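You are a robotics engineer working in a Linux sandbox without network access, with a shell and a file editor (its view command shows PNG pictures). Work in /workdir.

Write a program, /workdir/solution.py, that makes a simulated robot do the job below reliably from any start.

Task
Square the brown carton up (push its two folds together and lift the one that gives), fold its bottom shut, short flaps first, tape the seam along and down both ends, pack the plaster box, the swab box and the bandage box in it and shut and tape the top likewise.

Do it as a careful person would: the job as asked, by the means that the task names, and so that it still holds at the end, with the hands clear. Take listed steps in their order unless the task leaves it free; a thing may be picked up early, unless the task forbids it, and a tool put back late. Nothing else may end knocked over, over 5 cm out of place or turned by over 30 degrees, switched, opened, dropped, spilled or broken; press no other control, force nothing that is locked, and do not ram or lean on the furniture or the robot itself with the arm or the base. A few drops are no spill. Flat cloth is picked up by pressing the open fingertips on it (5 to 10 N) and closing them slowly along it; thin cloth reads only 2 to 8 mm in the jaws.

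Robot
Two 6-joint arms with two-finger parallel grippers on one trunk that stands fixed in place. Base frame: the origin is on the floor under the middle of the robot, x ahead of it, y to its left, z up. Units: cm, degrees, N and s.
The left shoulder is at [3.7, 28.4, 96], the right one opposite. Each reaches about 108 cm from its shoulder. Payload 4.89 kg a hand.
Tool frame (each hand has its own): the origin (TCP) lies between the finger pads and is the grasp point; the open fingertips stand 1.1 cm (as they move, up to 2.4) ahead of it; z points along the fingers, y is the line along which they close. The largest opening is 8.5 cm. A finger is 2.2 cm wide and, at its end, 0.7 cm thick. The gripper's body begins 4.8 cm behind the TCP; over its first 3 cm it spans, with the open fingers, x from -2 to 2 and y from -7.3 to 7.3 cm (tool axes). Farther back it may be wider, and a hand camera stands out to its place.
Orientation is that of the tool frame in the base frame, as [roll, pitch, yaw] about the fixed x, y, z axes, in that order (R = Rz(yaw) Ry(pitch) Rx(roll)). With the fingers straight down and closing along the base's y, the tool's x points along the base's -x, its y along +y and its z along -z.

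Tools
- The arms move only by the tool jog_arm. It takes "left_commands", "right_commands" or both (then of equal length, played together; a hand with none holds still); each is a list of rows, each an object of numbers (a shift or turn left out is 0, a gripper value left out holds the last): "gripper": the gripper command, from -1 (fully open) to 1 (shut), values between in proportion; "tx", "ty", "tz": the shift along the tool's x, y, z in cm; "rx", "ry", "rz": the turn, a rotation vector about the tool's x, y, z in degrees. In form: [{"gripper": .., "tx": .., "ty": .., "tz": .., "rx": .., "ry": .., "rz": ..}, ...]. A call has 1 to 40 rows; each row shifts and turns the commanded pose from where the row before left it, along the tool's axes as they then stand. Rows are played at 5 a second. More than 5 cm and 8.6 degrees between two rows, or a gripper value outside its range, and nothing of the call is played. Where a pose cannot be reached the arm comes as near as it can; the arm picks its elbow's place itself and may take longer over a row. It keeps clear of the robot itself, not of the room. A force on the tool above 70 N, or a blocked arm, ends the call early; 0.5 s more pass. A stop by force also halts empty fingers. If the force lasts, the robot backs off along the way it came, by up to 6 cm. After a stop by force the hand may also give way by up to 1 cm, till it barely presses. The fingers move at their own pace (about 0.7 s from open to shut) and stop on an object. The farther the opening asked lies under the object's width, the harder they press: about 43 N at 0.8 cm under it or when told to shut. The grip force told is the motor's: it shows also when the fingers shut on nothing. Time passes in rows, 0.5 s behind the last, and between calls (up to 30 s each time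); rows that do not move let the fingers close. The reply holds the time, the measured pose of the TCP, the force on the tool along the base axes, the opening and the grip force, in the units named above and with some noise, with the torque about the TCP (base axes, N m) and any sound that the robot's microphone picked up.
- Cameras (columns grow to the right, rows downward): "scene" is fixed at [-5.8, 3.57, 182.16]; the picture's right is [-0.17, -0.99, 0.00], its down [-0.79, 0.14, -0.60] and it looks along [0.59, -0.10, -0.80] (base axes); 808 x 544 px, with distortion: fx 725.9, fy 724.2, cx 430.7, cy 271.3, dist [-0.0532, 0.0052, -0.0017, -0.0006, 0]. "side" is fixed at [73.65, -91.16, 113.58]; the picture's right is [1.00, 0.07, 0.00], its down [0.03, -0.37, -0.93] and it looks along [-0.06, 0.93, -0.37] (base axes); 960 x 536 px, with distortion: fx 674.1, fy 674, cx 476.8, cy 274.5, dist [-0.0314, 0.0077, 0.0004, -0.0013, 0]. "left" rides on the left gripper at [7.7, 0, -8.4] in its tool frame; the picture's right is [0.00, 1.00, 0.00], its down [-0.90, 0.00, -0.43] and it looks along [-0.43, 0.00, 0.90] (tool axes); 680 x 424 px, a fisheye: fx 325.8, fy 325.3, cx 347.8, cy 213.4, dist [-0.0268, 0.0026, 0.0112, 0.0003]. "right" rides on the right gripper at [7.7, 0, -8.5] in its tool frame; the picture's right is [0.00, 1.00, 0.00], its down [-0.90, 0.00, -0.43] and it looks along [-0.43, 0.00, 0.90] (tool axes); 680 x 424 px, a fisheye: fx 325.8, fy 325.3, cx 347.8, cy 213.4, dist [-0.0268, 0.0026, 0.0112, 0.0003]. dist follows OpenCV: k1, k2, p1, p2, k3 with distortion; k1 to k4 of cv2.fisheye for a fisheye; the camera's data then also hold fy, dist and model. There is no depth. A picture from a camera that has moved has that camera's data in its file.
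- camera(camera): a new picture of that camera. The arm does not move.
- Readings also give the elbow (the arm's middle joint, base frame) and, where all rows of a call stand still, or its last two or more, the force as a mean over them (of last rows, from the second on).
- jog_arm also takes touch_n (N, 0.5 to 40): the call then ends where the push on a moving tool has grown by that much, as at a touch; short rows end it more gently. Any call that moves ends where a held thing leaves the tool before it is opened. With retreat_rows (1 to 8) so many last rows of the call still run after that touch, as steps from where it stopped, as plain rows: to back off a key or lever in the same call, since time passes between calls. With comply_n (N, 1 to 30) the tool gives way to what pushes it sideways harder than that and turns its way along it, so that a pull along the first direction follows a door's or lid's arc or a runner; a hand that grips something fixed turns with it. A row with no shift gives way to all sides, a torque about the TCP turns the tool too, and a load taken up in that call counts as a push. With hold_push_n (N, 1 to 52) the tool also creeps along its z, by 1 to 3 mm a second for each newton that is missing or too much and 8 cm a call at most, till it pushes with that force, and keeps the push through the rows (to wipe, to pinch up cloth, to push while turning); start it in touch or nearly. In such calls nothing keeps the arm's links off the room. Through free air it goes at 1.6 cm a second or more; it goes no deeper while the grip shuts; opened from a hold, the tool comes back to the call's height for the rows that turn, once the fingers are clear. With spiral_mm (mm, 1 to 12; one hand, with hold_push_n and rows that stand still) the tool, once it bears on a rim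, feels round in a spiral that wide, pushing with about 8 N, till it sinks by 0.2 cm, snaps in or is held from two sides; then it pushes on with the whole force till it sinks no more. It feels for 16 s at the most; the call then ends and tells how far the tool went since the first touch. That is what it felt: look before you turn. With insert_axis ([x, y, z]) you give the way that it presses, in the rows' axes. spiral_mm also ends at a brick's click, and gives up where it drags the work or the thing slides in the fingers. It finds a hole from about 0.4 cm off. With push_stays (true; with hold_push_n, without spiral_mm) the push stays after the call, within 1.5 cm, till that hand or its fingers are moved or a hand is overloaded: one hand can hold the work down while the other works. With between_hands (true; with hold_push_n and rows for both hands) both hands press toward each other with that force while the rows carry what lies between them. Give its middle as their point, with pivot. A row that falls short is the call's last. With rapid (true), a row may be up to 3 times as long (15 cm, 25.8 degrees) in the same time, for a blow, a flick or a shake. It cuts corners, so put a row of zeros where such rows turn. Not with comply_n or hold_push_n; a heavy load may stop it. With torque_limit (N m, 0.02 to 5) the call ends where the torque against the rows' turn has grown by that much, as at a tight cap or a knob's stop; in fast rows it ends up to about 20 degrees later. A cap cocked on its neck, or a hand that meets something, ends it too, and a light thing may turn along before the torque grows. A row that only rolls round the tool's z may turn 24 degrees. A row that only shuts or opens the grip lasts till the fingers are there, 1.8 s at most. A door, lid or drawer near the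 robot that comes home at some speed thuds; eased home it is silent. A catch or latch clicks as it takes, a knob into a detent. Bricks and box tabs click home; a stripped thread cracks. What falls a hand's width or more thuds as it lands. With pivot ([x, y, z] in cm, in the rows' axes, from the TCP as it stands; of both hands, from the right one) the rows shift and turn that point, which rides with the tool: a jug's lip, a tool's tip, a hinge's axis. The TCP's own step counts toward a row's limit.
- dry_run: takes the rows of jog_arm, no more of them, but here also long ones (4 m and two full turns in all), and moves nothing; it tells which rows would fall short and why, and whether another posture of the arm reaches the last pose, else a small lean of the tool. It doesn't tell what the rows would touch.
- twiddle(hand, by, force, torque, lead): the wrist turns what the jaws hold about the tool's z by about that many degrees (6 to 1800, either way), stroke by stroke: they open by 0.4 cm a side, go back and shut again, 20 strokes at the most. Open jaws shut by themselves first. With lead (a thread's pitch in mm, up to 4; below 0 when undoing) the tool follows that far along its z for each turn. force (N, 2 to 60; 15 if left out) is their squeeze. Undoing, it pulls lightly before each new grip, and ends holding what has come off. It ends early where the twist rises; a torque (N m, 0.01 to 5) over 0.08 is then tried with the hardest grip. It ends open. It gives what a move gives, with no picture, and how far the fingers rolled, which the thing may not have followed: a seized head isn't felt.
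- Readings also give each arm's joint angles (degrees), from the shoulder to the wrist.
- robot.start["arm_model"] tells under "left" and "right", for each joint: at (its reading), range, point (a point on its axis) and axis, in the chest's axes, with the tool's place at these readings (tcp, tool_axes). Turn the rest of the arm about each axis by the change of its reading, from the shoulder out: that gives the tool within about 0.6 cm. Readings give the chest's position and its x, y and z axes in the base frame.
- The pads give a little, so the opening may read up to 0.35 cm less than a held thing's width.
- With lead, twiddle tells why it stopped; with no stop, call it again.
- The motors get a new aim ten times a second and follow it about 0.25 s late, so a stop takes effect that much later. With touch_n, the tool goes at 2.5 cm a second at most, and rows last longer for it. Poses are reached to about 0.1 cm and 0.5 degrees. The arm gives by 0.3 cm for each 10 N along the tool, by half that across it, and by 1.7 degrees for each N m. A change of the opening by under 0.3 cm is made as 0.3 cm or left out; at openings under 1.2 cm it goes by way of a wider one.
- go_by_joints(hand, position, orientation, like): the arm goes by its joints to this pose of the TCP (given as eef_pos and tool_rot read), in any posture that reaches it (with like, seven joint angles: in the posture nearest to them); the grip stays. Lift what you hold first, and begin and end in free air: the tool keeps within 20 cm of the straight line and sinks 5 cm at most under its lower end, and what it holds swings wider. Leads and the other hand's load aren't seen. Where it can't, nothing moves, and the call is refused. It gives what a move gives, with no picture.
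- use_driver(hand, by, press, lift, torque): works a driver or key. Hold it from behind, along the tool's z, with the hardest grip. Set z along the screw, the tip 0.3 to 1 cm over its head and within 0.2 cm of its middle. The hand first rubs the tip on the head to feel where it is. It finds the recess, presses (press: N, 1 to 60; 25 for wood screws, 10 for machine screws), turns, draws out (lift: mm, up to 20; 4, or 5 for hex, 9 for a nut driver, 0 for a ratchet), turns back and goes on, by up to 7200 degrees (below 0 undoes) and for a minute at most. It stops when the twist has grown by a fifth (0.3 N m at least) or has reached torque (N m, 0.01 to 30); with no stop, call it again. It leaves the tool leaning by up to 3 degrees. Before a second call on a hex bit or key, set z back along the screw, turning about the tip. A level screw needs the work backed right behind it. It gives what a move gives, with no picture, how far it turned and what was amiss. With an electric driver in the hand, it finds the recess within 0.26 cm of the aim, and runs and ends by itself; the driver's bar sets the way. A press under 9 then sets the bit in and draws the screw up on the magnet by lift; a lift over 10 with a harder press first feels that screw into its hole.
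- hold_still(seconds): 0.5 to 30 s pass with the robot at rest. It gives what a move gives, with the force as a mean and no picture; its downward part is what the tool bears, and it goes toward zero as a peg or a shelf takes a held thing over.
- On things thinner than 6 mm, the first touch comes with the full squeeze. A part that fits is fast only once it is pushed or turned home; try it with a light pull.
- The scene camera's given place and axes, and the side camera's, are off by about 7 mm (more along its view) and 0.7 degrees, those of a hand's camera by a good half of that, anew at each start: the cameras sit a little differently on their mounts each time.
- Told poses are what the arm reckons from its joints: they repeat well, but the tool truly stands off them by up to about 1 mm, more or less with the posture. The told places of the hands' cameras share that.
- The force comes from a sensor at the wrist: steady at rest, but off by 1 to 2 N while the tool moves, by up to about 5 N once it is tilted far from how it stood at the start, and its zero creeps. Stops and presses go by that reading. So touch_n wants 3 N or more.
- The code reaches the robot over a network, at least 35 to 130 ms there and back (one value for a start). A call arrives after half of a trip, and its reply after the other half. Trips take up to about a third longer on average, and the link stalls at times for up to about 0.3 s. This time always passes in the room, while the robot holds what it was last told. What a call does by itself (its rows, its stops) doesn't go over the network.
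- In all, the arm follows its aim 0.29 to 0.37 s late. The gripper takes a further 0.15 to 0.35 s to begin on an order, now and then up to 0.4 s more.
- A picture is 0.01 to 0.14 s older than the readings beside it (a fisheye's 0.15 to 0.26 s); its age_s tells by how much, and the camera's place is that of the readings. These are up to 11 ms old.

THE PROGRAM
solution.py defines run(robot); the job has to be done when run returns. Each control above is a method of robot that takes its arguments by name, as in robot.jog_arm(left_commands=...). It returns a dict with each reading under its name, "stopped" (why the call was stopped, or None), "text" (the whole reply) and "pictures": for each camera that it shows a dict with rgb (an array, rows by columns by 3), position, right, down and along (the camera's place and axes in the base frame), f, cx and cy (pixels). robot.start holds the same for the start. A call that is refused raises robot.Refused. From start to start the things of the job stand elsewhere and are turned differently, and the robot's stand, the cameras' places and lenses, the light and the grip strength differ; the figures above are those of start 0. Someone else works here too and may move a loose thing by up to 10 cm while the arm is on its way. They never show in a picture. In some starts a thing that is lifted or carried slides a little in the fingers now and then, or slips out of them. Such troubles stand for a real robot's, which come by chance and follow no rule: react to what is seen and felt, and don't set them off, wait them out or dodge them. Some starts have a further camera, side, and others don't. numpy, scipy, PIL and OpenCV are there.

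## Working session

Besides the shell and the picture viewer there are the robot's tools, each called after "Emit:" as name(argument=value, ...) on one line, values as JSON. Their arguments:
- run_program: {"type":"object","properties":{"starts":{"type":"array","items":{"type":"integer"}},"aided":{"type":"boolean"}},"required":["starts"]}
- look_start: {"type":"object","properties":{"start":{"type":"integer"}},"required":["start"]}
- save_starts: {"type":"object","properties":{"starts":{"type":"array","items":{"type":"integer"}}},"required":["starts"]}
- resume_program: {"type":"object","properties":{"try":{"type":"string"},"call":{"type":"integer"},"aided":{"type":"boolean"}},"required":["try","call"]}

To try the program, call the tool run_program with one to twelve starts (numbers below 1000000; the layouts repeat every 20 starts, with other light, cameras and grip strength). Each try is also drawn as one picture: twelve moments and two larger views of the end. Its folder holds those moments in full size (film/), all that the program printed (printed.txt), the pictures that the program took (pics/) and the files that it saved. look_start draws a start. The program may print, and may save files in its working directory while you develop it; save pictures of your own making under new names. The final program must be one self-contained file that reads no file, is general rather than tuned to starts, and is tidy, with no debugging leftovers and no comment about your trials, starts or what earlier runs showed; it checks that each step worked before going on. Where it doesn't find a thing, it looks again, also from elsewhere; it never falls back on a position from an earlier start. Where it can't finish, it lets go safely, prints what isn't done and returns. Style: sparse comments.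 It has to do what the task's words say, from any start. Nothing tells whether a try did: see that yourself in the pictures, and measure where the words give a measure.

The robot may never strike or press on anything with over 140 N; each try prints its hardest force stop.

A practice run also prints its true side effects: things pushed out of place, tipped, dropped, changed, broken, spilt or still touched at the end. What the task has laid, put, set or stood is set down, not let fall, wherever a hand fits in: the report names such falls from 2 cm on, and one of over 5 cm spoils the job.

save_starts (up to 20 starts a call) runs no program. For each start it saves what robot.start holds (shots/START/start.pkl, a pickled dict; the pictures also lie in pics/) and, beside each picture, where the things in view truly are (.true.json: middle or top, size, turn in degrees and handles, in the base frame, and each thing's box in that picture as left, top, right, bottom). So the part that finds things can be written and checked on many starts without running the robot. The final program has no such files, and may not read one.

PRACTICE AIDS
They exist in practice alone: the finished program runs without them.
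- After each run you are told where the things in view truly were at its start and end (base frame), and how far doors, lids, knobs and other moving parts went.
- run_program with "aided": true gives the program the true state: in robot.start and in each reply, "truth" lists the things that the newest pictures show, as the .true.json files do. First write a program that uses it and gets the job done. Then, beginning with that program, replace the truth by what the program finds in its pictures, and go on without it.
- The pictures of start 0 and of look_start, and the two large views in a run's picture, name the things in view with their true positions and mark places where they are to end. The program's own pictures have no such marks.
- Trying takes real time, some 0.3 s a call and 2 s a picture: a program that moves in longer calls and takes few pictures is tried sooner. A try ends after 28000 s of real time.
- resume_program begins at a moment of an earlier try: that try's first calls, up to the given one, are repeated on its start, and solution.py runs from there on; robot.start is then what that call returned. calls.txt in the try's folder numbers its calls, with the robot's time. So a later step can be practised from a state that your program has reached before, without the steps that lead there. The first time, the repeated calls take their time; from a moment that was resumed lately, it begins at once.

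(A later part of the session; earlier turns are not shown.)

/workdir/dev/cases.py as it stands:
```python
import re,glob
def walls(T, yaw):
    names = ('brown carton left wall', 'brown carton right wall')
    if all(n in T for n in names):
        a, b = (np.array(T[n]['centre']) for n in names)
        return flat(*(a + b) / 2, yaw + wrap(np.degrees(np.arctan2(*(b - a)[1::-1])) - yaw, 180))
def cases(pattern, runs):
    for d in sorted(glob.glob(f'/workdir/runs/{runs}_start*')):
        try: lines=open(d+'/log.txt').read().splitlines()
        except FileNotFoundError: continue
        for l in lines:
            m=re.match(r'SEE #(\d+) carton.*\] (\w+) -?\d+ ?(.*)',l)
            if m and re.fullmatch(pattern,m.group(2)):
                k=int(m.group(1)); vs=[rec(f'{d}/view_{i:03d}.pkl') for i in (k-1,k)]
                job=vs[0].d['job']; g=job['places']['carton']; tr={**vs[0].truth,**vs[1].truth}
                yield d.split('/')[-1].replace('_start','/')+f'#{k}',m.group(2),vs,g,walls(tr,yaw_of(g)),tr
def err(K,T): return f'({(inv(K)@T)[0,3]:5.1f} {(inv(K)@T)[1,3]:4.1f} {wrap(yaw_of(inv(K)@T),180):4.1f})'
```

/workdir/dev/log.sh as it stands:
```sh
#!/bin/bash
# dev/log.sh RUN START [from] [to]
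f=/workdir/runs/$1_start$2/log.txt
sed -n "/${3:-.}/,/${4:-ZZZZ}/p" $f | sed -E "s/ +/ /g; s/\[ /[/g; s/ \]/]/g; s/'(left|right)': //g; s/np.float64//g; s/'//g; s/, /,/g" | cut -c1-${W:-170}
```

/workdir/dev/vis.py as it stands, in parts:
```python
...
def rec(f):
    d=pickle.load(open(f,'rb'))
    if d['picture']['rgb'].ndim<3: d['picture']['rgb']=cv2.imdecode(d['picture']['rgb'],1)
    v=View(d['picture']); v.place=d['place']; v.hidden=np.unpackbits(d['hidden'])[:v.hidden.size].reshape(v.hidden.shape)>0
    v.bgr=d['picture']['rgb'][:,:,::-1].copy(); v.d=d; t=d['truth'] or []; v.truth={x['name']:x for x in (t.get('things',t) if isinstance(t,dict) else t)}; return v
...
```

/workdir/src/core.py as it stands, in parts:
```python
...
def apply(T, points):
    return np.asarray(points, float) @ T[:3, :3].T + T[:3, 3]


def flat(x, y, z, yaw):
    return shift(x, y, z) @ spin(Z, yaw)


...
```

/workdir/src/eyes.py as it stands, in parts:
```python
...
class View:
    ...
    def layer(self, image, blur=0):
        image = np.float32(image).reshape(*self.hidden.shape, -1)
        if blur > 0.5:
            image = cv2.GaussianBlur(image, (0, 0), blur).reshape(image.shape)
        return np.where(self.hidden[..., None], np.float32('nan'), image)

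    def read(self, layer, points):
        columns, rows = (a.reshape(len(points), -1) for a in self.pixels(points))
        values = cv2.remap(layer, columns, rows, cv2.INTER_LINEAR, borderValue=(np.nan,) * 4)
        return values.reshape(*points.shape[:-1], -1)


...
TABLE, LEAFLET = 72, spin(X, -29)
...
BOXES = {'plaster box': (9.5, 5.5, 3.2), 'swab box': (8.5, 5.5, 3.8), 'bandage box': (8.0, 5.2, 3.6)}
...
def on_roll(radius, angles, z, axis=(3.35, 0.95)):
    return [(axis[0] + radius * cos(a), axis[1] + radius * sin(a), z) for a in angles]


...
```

View /workdir/v/a.png

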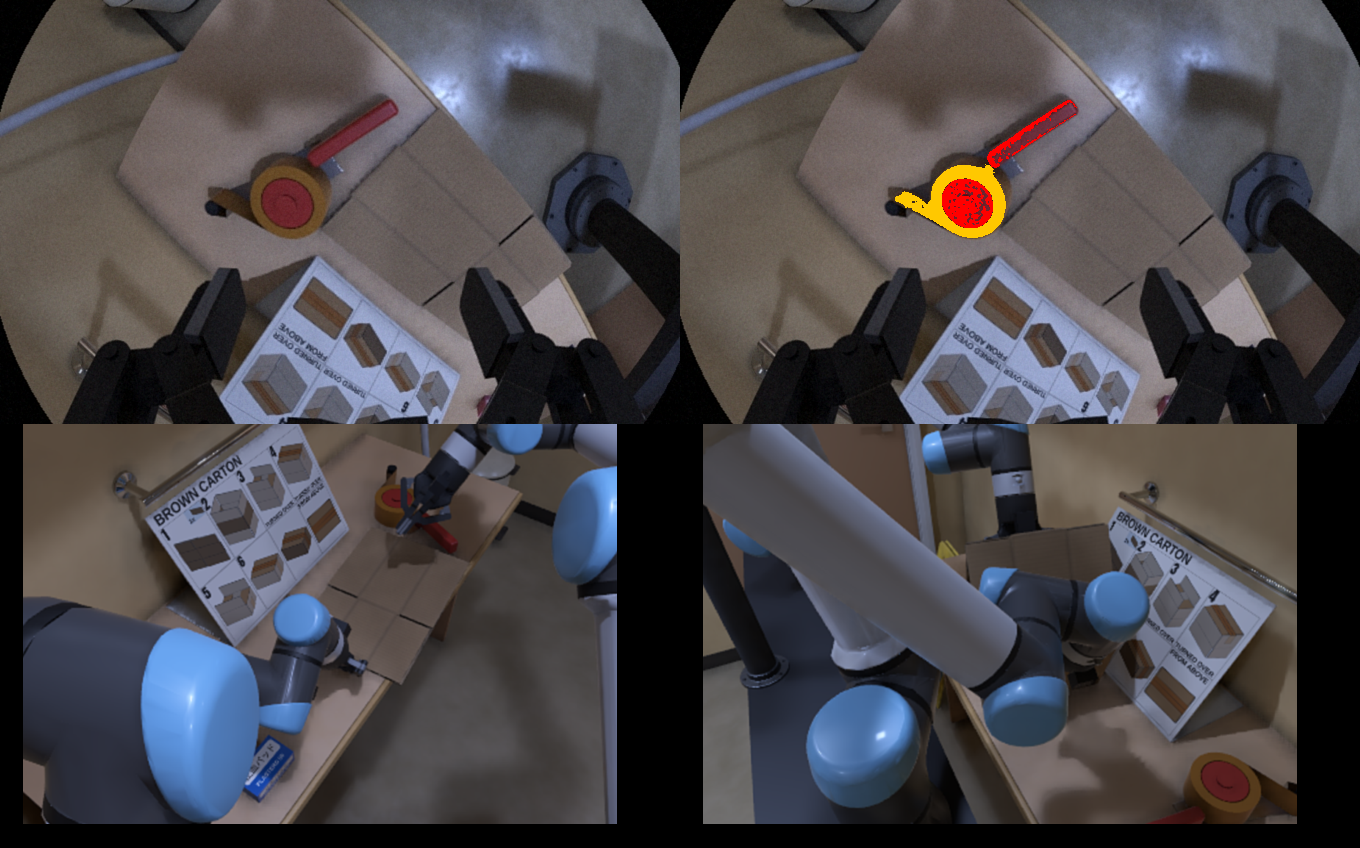

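```bash
cd /workdir; cat > /tmp/a.py <<'E'
exec(open('/workdir/dev/vis.py').read()); exec(open('/workdir/dev/cases.py').read())
rows=[]
for d in sorted(glob.glob('/workdir/runs/04[0-3]_start*')):
    fs=sorted(glob.glob(d+'/view_*.pkl'))[:8]; vs=[rec(f) for f in fs]
    tr={}
    for v in vs: tr.update(v.truth)
    L=vs[-1].d['job']['table']
    for cam in ('left','right'):
        mine=[v for v in vs if v.d['camera']==cam][1:2]
        if not mine: continue
        v=mine[0]; lay=v.layer(v.tone)
        def med(p): 
            x=v.read(lay,np.array(p)); return np.nanmedian(x,0)[1:] if np.isfinite(x).any() else np.full(2,np.nan)
        r={}
        r['table']=med(apply(L,[(u,w,0) for u in range(-45,46,2) for w in range(-27,0,2)]))
        x=v.read(lay,apply(L@LEAFLET,[(u,0,w) for u in np.linspace(-20,20,40) for w in np.linspace(1,29,30)])); x=x[np.isfinite(x[:,0])]
        r['white']=np.median(x[x[:,0]>np.median(x[:,0])],0)[1:] if len(x)>50 else np.full(2,np.nan)
        r['all']=np.median(v.tone[~v.hidden],0)[1:]
        if cam=='right' and 'red tape gun' in tr:
            t=tr['red tape gun']; G=flat(*t['centre'][:2],72,t['yaw'])
            r['handle']=med(apply(G,[(a,-1.71,4.3) for a in range(-14,-3)])); r['roll']=med(apply(G,on_roll(4.6,range(0,360,30),5.5)))
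        if cam=='left':
            for n,s in BOXES.items():
                if n in tr:
                    t=tr[n]; B=flat(*t['centre'][:2],72,t['yaw'])
                    x=v.read(lay,apply(B,[(u*s[0],w*s[1],s[2]) for u in np.linspace(-.45,.45,12) for w in np.linspace(-.45,.45,12)])); x=x[np.isfinite(x[:,0])][:,1:]
                    sat=norm(x-r['white'],axis=1) if np.isfinite(r['white'][0]) else norm(x,axis=1); r[n]=np.median(x[sat>np.percentile(sat,60)],0)
        rows.append(r)
for k in ('table','white','all','handle','roll',*BOXES):
    s=k.ljust(12)
    for ref in (None,'table','white','all'):
        x=np.array([r[k]-(r[ref] if ref else 0) for r in rows if k in r]); 
        s+=f' | {ref} a {np.nanmin(x[:,0]):.2f}..{np.nanmax(x[:,0]):.2f} b {np.nanmin(x[:,1]):.2f}..{np.nanmax(x[:,1]):.2f}'
    print(s)
print(len(rows), np.nanmean([r['table'] for r in rows],0), np.isnan([r['white'][0] for r in rows]).sum())
E
python3 /tmp/a.py 2>&1 | grep -v -i warn
```

```text
table        | None a 0.04..0.21 b 0.01..0.12 | table a 0.00..0.00 b 0.00..0.00 | white a 0.15..0.17 b 0.19..0.23 | all a -0.00..0.02 b -0.01..0.02
white        | None a -0.13..0.05 b -0.20..-0.10 | table a -0.17..-0.15 b -0.23..-0.19 | white a 0.00..0.00 b 0.00..0.00 | all a -0.16..-0.14 b -0.22..-0.19
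all          | None a 0.02..0.20 b 0.01..0.11 | table a -0.02..0.00 b -0.02..0.01 | white a 0.14..0.16 b 0.19..0.22 | all a 0.00..0.00 b 0.00..0.00
handle       | None a 0.77..1.04 b -0.21..-0.03 | table a 0.62..0.90 b -0.24..-0.11 | white a 0.79..1.06 b -0.02..0.11 | all a 0.63..0.90 b -0.24..-0.10
roll         | None a 0.27..0.42 b 0.57..0.70 | table a 0.22..0.25 b 0.52..0.61 | white a 0.39..0.41 b 0.74..0.84 | all a 0.23..0.25 b 0.53..0.62
plaster box  | None a -0.67..-0.30 b -0.74..-0.53 | table a -0.77..-0.44 b -0.81..-0.60 | white a -0.61..-0.28 b -0.59..-0.38 | all a -0.76..-0.42 b -0.79..-0.59
swab box     | None a -1.01..-0.66 b 0.23..0.35 | table a -1.08..-0.80 b 0.16..0.26 | white a -0.91..-0.64 b 0.36..0.47 | all a -1.06..-0.78 b 0.15..0.27
bandage box  | None a 0.34..0.52 b -0.43..-0.32 | table a 0.21..0.34 b -0.48..-0.37 | white a 0.37..0.49 b -0.27..-0.16 | all a 0.22..0.35 b -0.47..-0.36
38 [0.13 0.06] 0
```

```bash
cd /workdir; for d in runs/04[123]_start*; do echo -n "${d:5} "; grep -m1 -E "^table" $d/log.txt | cut -d'[' -f1 | tr '\n' ' '; grep -m1 "pushed" $d/log.txt | sed -E "s/ +/ /g; s/\[ /[/g; s/ \]/]/g; s/g [0-9.]+//g; s/.pushed. t=[0-9.]+//" | tr '\n' ' ';  grep -m1 "plan square" $d/log.txt | sed -E "s/.*'right'//"| tr -d '\n'; echo; done; sed -n 9,16p runs/043_start28/calls.txt
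```

```text
041_start10 table 71.95 seen 71.75   | l [-12.69 -0.03 2.46] F [-10. -0.7 2.9]  | r [27.34 0.07 3.15] F [11. 1.2 -1.]  
041_start16 table 71.97 seen 72.38   | l [-12.71 -0.01 1.83] F [-8.5 -0.7 2.2]  | r [27.33 -0.04 2.45] F [9.7 -0.7 -0.2]  : (-1, 0)}
041_start2 table 71.94 seen 72.62   | l [-12.64 -0.02 1.61] F [-8.6 0. 3.1]  | r [27.36 -0.11 2.23] F [8.8 -0. 0.4]  : (-1, 0)}
041_start6 table 71.94 seen 72.88   | l [-12.62 0.03 1.38] F [-8.1 0.6 1.6]  | r [27.4 0.03 2.08] F [9.7 -0.4 -0.6]  
042_start0 table 71.96 seen 72.12   | l [-12.63 0.01 2.11] F [-8.5 0.1 2.2]  | r [27.37 0.11 2.86] F [10.6 -0.5 -0.2]  : (-1, 15)}
042_start13 table 71.97 seen 71.5   | l [-12.67 0. 2.79] F [-10. 0.1 1.8]  | r [27.31 -0.03 3.38] F [11.6 -0.2 0.3]  
042_start15 table 71.88 seen 72.38   | l [-12.67 0. 1.83] F [-10. -0.5 1.7]  | r [27.38 -0.38 2.55] F [10.6 1. 0.1]  
042_start22 table 71.97 seen 72.38   | l [-12.61 -0.01 1.86] F [-8.9 -0.7 2.2]  | r [27.4 -0.11 2.45] F [10.5 -0.3 0.]  : (-1, 0)}
042_start5 table 72.01 seen 72.12   | l [-12.64 0.06 2.17] F [-9.3 -0.4 2.3]  | r [27.41 0.07 3.] F [11. -0.1 1.1]  : (-1, 15)}
042_start9 table 71.95 seen 72.25   | l [-12.61 -0.06 2.02] F [-11.4 -0.3 3.]  | r [27.4 -0.8 2.7] F [11.9 0.1 -1.6]  : (-1, 35)}
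043_start21 table 71.92 seen 72.25   | l [-12.73 -0.04 1.95] F [-9.8 -0.1 2.]  | r [27.31 0.14 2.66] F [10.9 0.7 0.]  : (-1, 0)}
043_start23 table 71.96 seen 72.5   | l [-12.7 0.06 1.76] F [-10.6 -0.2 1.7]  | r [27.26 0.02 2.36] F [10.4 0.5 0.3]  : (-1, 0)}
043_start24 table 71.96 seen 72.62   | l [-12.7 -0.04 1.64] F [-10. -0.7 2.7]  | r [27.4 -0.02 2.33] F [11.3 -0.3 -1.2]  : (-1, 0)}
043_start25 table 71.96 seen 72.25   | l [-12.6 0.09 1.98] F [-11. 0.3 3.2]  | r [27.33 -0.04 2.78] F [13.1 0.8 0.4]  : (-1, 15)}
043_start27 table 71.96 seen 72.12   | l [-12.7 -0.01 2.14] F [-9.3 -0.2 2.]  | r [27.33 0.24 2.84] F [9.9 -0.3 0.]  : (-1, 15)}
043_start28 table 71.92 seen 71.88   | l [-12.35 0. 2.42] F [0.4 -0. 1.]  | r [27.19 -0.26 3.64] F [2.3 1. 9.8]  
043_start29 table 72.0 seen 72.5   | l [-12.45 0. 1.85] F [-3.2 -1.2 1.5]  | r [27.12 -0.65 2.6] F [1.5 1.9 4.3]  : (-1, 35)}
043_start35 table 71.92 seen 72.5   | l [-12.59 -0.03 1.75] F [-6.5 -0.7 0.8]  | r [27.4 -0.19 2.59] F [8.1 -0.3 1.3]  
9 19.3 s camera
10 21.3 s jog_arm
11 24.6 s jog_arm
12 25.7 s jog_arm
13 27.3 s jog_arm
14 30.0 s jog_arm
15 36.0 s jog_arm
16 38.0 s jog_arm
```

```bash
cd /workdir
W=190 dev/log.sh 043 25 "turned" | sed -E 's/stopped in row ([0-9]+).*( \| l)/stop\1\2/' | grep -n -E "TAPE|TROUBLE|DROPPED|^short|route|plan|HELD|FAILED|SEE.*carton|failed" | sed -E 's/(capped|shut|seam|lying|open|splayed|standing) (90|0) .*//' | cut -c1-140
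```

```text
3:SEE #13 carton at [-4.8 -20.3] -1 err [0.16 0.15] 0.6 [(standing,0.64)] 
7:SEE #15 carton at [-4.4 -20.3] -2 err [-0.13 -0.09] -0.0 [(capped,0.6)] 
8:SEE #15 carton at [-4.4 -20.2] -1 err [-0.13 -0.04] 0.2 0 
13:HELD 0.5 0.6
17:plan hold the carton from behind 0.31 {((0,40),-7,0),(-48,)}
27:SEE #21 carton at [-4.3 -20.2] -2 err [-0.03 -0.15] -0.5 [(capped,0.63)] 
28:TAPE [0.26 0.28 0.26 0.42 0.41 0.42 0.42 0.42 0.42 0.42 0.42 0.42 0.23 0.27 0.27]
32:SEE #23 carton at [-4.9 -20.5] -1 err [0.08 -0.2] 0.0 [(lying,0.5)] 
36:SEE #25 carton at [-4.9 -20.5] -1 err [0. 0.07] -0.4 [(open,0.6)] 
37:SEE #27 carton at [-4.9 -20.4] -4 err [-0.03 -0.05] 0.6 [(splayed,0.65),(open,0.5)] 
43:SEE #31 carton at [-4.8 -20.4] -4 err [0. -0.08] 0.8 [(splayed,0.65)] 
50:SEE #35 carton at [-5.1 -20.4] -4 err [-0.31 -0.09] 0.6 [(splayed,0.68)] 
57:SEE #39 carton at [-4.9 -20.5] -4 err [-0.06 -0.15] 0.4 [(splayed,0.67)] 
59:SEE #41 carton at [-4.9 -20.4] -4 err [-0.06 -0.08] 0.8 [(splayed,0.64)] 
67:SEE #43 carton at [-2.1 -30.7] 5 err [-0.01 -0.15] -0.2 [(shut,0.58)] 
68:SEE #43 carton at [-2. -32.] 4 err [-0.01 -1.45] -1.7 0 
74:HELD 0.8 0.6
83:[TROUBLE the roller is not on the seam] t=564.8 | l [-1.87 7.71 11.75] F [-4.3 -2.2 19.4] g 8.56 | r [-19.38 -0.05 23.09] F [8.6 -0.3 4.7
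91:route -1.06
98:SEE #50 carton at [-11.7 -42.4] 3 err [-3.46 -8.32] 16.3 [(shut,0.39)] 
99:SEE #52 carton at [1.1 -44.] 0 err [9.3 -6.84] 13.7 [(shut,0.49)] 
100:TAPE [0.15 0.17 0.19 -0.08 -0.06 -0.03 0.04 0.15 0.17 0.03 0.02 -0. nan nan nan]
101:SEE #54 carton at [-7.2 -43.7] -0 err [1.21 -8.49] 13.3 [(shut,0.41)] 
102:TAPE [0.15 0.17 0.19 0.01 -0. -0.03 0.04 0.15 0.17 0.14 0.25 0.18 0.15 0.18 -0.05]
105:[TROUBLE the long flaps do not lie flat] t=639.9 | l [-4.49 -0.02 7.56] F [-0.1 0. 0.5] g 8.48 | r [4.79 -8.53 17.68] F [1.1 0.3 0.5] g 
107:SEE #57 carton at [-18. -42.3] -1 err [-9.67 -9.72] 12.6 [(shut,0.4),(shut,0.4)] 
108:plan look 0.48 {(25,20,0),(25,30,45)}
109:SEE #59 carton at [-19.7 -49.2] -1 err [-9.59 -16.83] 12.9 [(shut,0.45),(shut,0.45)] 
110:plan fold the front flap -0.22 {(-1,35,25),None}
111:[TROUBLE no way for the arms to fold the front flap] t=653.9 | l [-2.31 -0.3 39.78] F [-0.5 -0.8 0.4] g 8.48 | r [22.47 -7.44 39.37] F [
113:route -0.31
114:short time: 663.3
122:SEE #62 carton at [-31.4 -46.8] 0 err [-21.61 -17.28] 14.1 [(shut,0.42),(shut,0.42)] 
123:plan fold the front flap -0.8 {(-1,35,25),None}
124:[TROUBLE no way for the arms to fold the front flap] t=666.6 | l [-6.75 0.75 34.61] F [0.4 -0.1 0.3] g 8.48 | r [29.98 -8.99 34.16] F [0
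126:SEE #65 carton at [-36.9 -44.9] 7 err [-27.42 -16.74] 20.3 [(shut,0.39),(shut,0.39)] 
127:short time: 679.0
135:short time: 680.0
143:short time: 681.0
151:[failed] t=682.0 | l [-20.94 -5.46 33.51] F [-0. -0.1 0.1] g 8.48 | r [18.77 -8.52 35.03] F [0. 0.3 0.2] g 8.52
153:FAILED out of reach
```

```bash
cd /workdir; W=190 dev/log.sh 043 25 "SEE #41" "route -1.06" | sed -E 's/stopped in row ([0-9]+).*( \| l)/stop\1\2/' | head -11; for s in 29 24; do echo == $s;  dev/log.sh 043 $s "pushed" | sed -E 's/stopped in row ([0-9]+).*( \| l)/stop\1\2/' | grep -E "TAPE|TROUBLE|DROPPED|^short|route|FAILED|SEE.*(shut|tube|seam|flat)|failed|wall -?[0-9]|short flaps|front flap|^.shut" | sed -E 's/(capped|shut|seam|lying|open|splayed|standing) (90|0) .*//; s/^(.wall.*N).*/\1/' | cut -c1-125; done
```

```text
SEE #41 carton at [-4.9 -20.4] -4 err [-0.06 -0.08] 0.8 [(splayed,0.64)] splayed 90 backB=90 backT=-17 frontB=90 frontT=-16 leftB=90 rightB=90 rightW=88
[short flaps 4.8] t=477.0 | l [-0.26 2.9 10.2] F [0.7 1.7 5.] g 8.56 | r [13.7 2.69 22.49] F [-0.2 0.5 -0.2] g 0.0
[front flap] t=487.2 | l [-0.16 2.51 10.07] F [5.3 -7.9 2.7] g 8.56 | r [4.13 -3.99 12.18] F [-3.6 12.4 5.7] g 0.0
[shut] t=501.3 | l [-4.27 0.15 10.71] F [-1.7 5.5 12.6] g 8.68 | r [6.76 -8.18 17.38] F [0.9 0.5 0.2] g 0.0
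 moved brown carton [-6.2 -8.2 0.] tilt 90 t None
 moved plaster box [-4.1 -7.9 0.] tilt 0 t None
 moved swab box [-5.3 -9. 0.] tilt 0 t None
 moved bandage box [-4.2 -8. 0.] tilt 0 t None
SEE #43 carton at [-2.1 -30.7] 5 err [-0.01 -0.15] -0.2 [(shut,0.58)] shut 90 backB=90 backT=46 frontB=90 frontT=-76 leftB=90 leftT=116 rightB=90 rightT=88 rightW=88
SEE #43 carton at [-2. -32.] 4 err [-0.01 -1.45] -1.7 0 seam 0 backB=90 backT=46 frontB=90 frontT=-76 leftB=90 leftT=116 rightB=90 rightT=88 rightW=88
SEE #44 red tape gun at [33.1 -10.3] 101 err [20.63 9.44] -81.2 1.0 
== 29
SEE #11 carton at [-5.7 -16.6] 10 err [0.22 0.01] 0.2 [(tube,0.0),(flat,0.83)] flat 0 rightW=2
SEE #15 carton at [-5.5 -16.7] 10 err [0.14 -0.04] 0.1 [(tube,0.0),(flat,0.81)] flat 0 rightW=2
SEE #19 carton at [-5.1 -16.7] 10 err [0.26 -0.05] 0.1 [(tube,0.0),(flat,0.81)] flat 0 rightW=2
SEE #21 carton at [-4.9 -16.7] 10 err [0.18 0.] 0.1 [(tube,0.0),(flat,0.82)] flat 0 rightW=2
SEE #23 carton at [-4.2 -16.7] 9 err [0.27 0.12] 0.3 [(tube,0.57),(flat,0.0)] tube 88 rightW=88
[short flaps 6.3] t=360.6 | l [-0.25 2.83 17.52] F [-2.7 -0.1 7.4] g 8.57 | r [13.15 2.44 29.66] F [-1.2 1.8 0.] g 0.0
[front flap] t=370.3 | l [-0.24 2.73 17.41] F [-0. -2.4 4.7] g 8.57 | r [3.71 -4.36 19.86] F [-3.9 5.7 14.6] g 0.0
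[shut] t=385.1 | l [-4.28 -0.04 18.86] F [1.9 -1.2 19.3] g 8.64 | r [4.72 -8.47 24.85] F [-1.6 2.8 -0.1] g 0.0
SEE #27 carton at [-7. -20.1] -1 err [0.03 0.11] -0.2 0 
[wall 12.45 1.25 7.5N
[wall -12.17 1.85 5.6N
TAPE [0.25 0.25 0.3 0.41 0.41 0.41 0.41 0.42 0.41 0.43 0.41 0.42 0.28 0.26 0.26]
[short flaps 4.9] t=745.6 | l [-0.14 2.97 10.25] F [-0.6 -0. 5.7] g 8.61 | r [13.57 2.33 22.43] F [-1.1 1.5 0.7] g 0.0
[front flap] t=758.2 | l [-0.14 2.99 10.17] F [-0.9 -0.2 4.8] g 8.57 | r [4.23 -4.24 12.33] F [-2.7 5.4 10.] g 0.0
[shut] t=772.3 | l [-4.06 -0.15 11.42] F [2.5 -2.8 19.3] g 8.68 | r [6.73 -8.2 17.35] F [-2. 2.2 0.] g 0.0
SEE #59 carton at [-6.8 -20.8] -5 err [0.47 0.16] -0.1 [(shut,0.52)] 
SEE #59 carton at [-6.8 -20.9] -5 err [0.47 0.11] -0.1 0 
[wall 12.11 1.25 8.7N
[wall -12.40 1.85 4.4N
SEE #66 carton at [-5.1 -19.] 3 err [0.34 0.1] 0.2 [(shut,0.56)] 
TAPE [0.26 0.23 0.22 0.41 0.41 0.41 0.42 0.41 0.42 0.42 0.42 0.42 0.27 0.26 0.23]
== 24
SEE #11 carton at [-2.6 -16.5] -6 err [0.47 -0.3] 0.5 [(tube,0.57),(flat,0.0)] tube 76 rightW=74
SEE #13 carton at [-1.9 -16.5] -7 err [0.5 -0.11] -1.2 [(tube,0.54),(flat,0.0)] tube 92 rightW=90
[short flaps 4.9] t=171.9 | l [-0.23 2.54 17.32] F [-1.4 -0.7 4.2] g 8.55 | r [13.66 2.64 29.64] F [2. -1.5 -1.5] g 0.0
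[front flap] t=181.4 | l [-0.23 2.42 17.28] F [-0. -2.9 2.6] g 8.55 | r [3.76 -4.35 19.85] F [-1.9 3.2 15.8] g 0.0
[shut] t=194.9 | l [-4.42 -0.11 18.82] F [1. -1.4 19.8] g 8.63 | r [4.76 -8.46 24.8] F [0.8 0.1 -1.] g 0.0
SEE #17 carton at [-9.7 -18.2] -10 err [0.28 -0.14] -0.5 0 
[wall 12.25 1.25 6.4N
[wall -11.29 1.85 6.0N
TAPE [0.27 0.32 0.34 0.41 0.41 0.42 0.42 0.43 0.43 0.43 0.43 0.43 0.21 0.25 0.25]
[short flaps 4.3] t=529.8 | l [-0.18 2.7 10.35] F [-1.2 -0.6 3.3] g 8.63 | r [13.73 2.8 22.55] F [2.4 -0.7 -1.7] g 0.0
[front flap] t=539.9 | l [-0.15 2.73 10.25] F [-0.7 -1. 3.4] g 8.61 | r [3.76 -4.43 12.51] F [-0.7 4.6 8.3] g 0.0
[shut] t=554.5 | l [-4.33 -0.08 11.47] F [2.7 -2. 18.6] g 8.68 | r [4.78 -8.51 17.72] F [0.7 0.2 -1.2] g 0.0
SEE #46 carton at [-9.9 -17.8] -13 err [0.44 -0.09] 0.1 [(shut,0.53)] 
SEE #46 carton at [-9.9 -17.8] -13 err [0.44 -0.09] 0.1 0 
[wall 12.15 1.25 6.1N
[wall -11.98 1.85 6.4N
SEE #53 carton at [-8.3 -16.9] -8 err [0.38 -0.08] -0.2 [(shut,0.55)] 
TAPE [0.25 0.25 0.24 0.41 0.41 0.41 0.42 0.42 0.42 0.42 0.43 0.43 0.23 0.24 0.26]
```

```bash
cd /workdir; wc -l src/*.py; cat mk.sh
```

```text
  356 src/core.py
   80 src/dev.py
  363 src/eyes.py
    2 src/lay.py
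  776 src/steps.py
   11 src/t1.py
   23 src/t2.py
   46 src/t3.py
   12 src/t4.py
   11 src/t5.py
   22 src/t6.py
 1702 total
#!/bin/bash
cd /workdir; cat $(for n in "$@"; do echo src/$n.py; done) > solution.py
```

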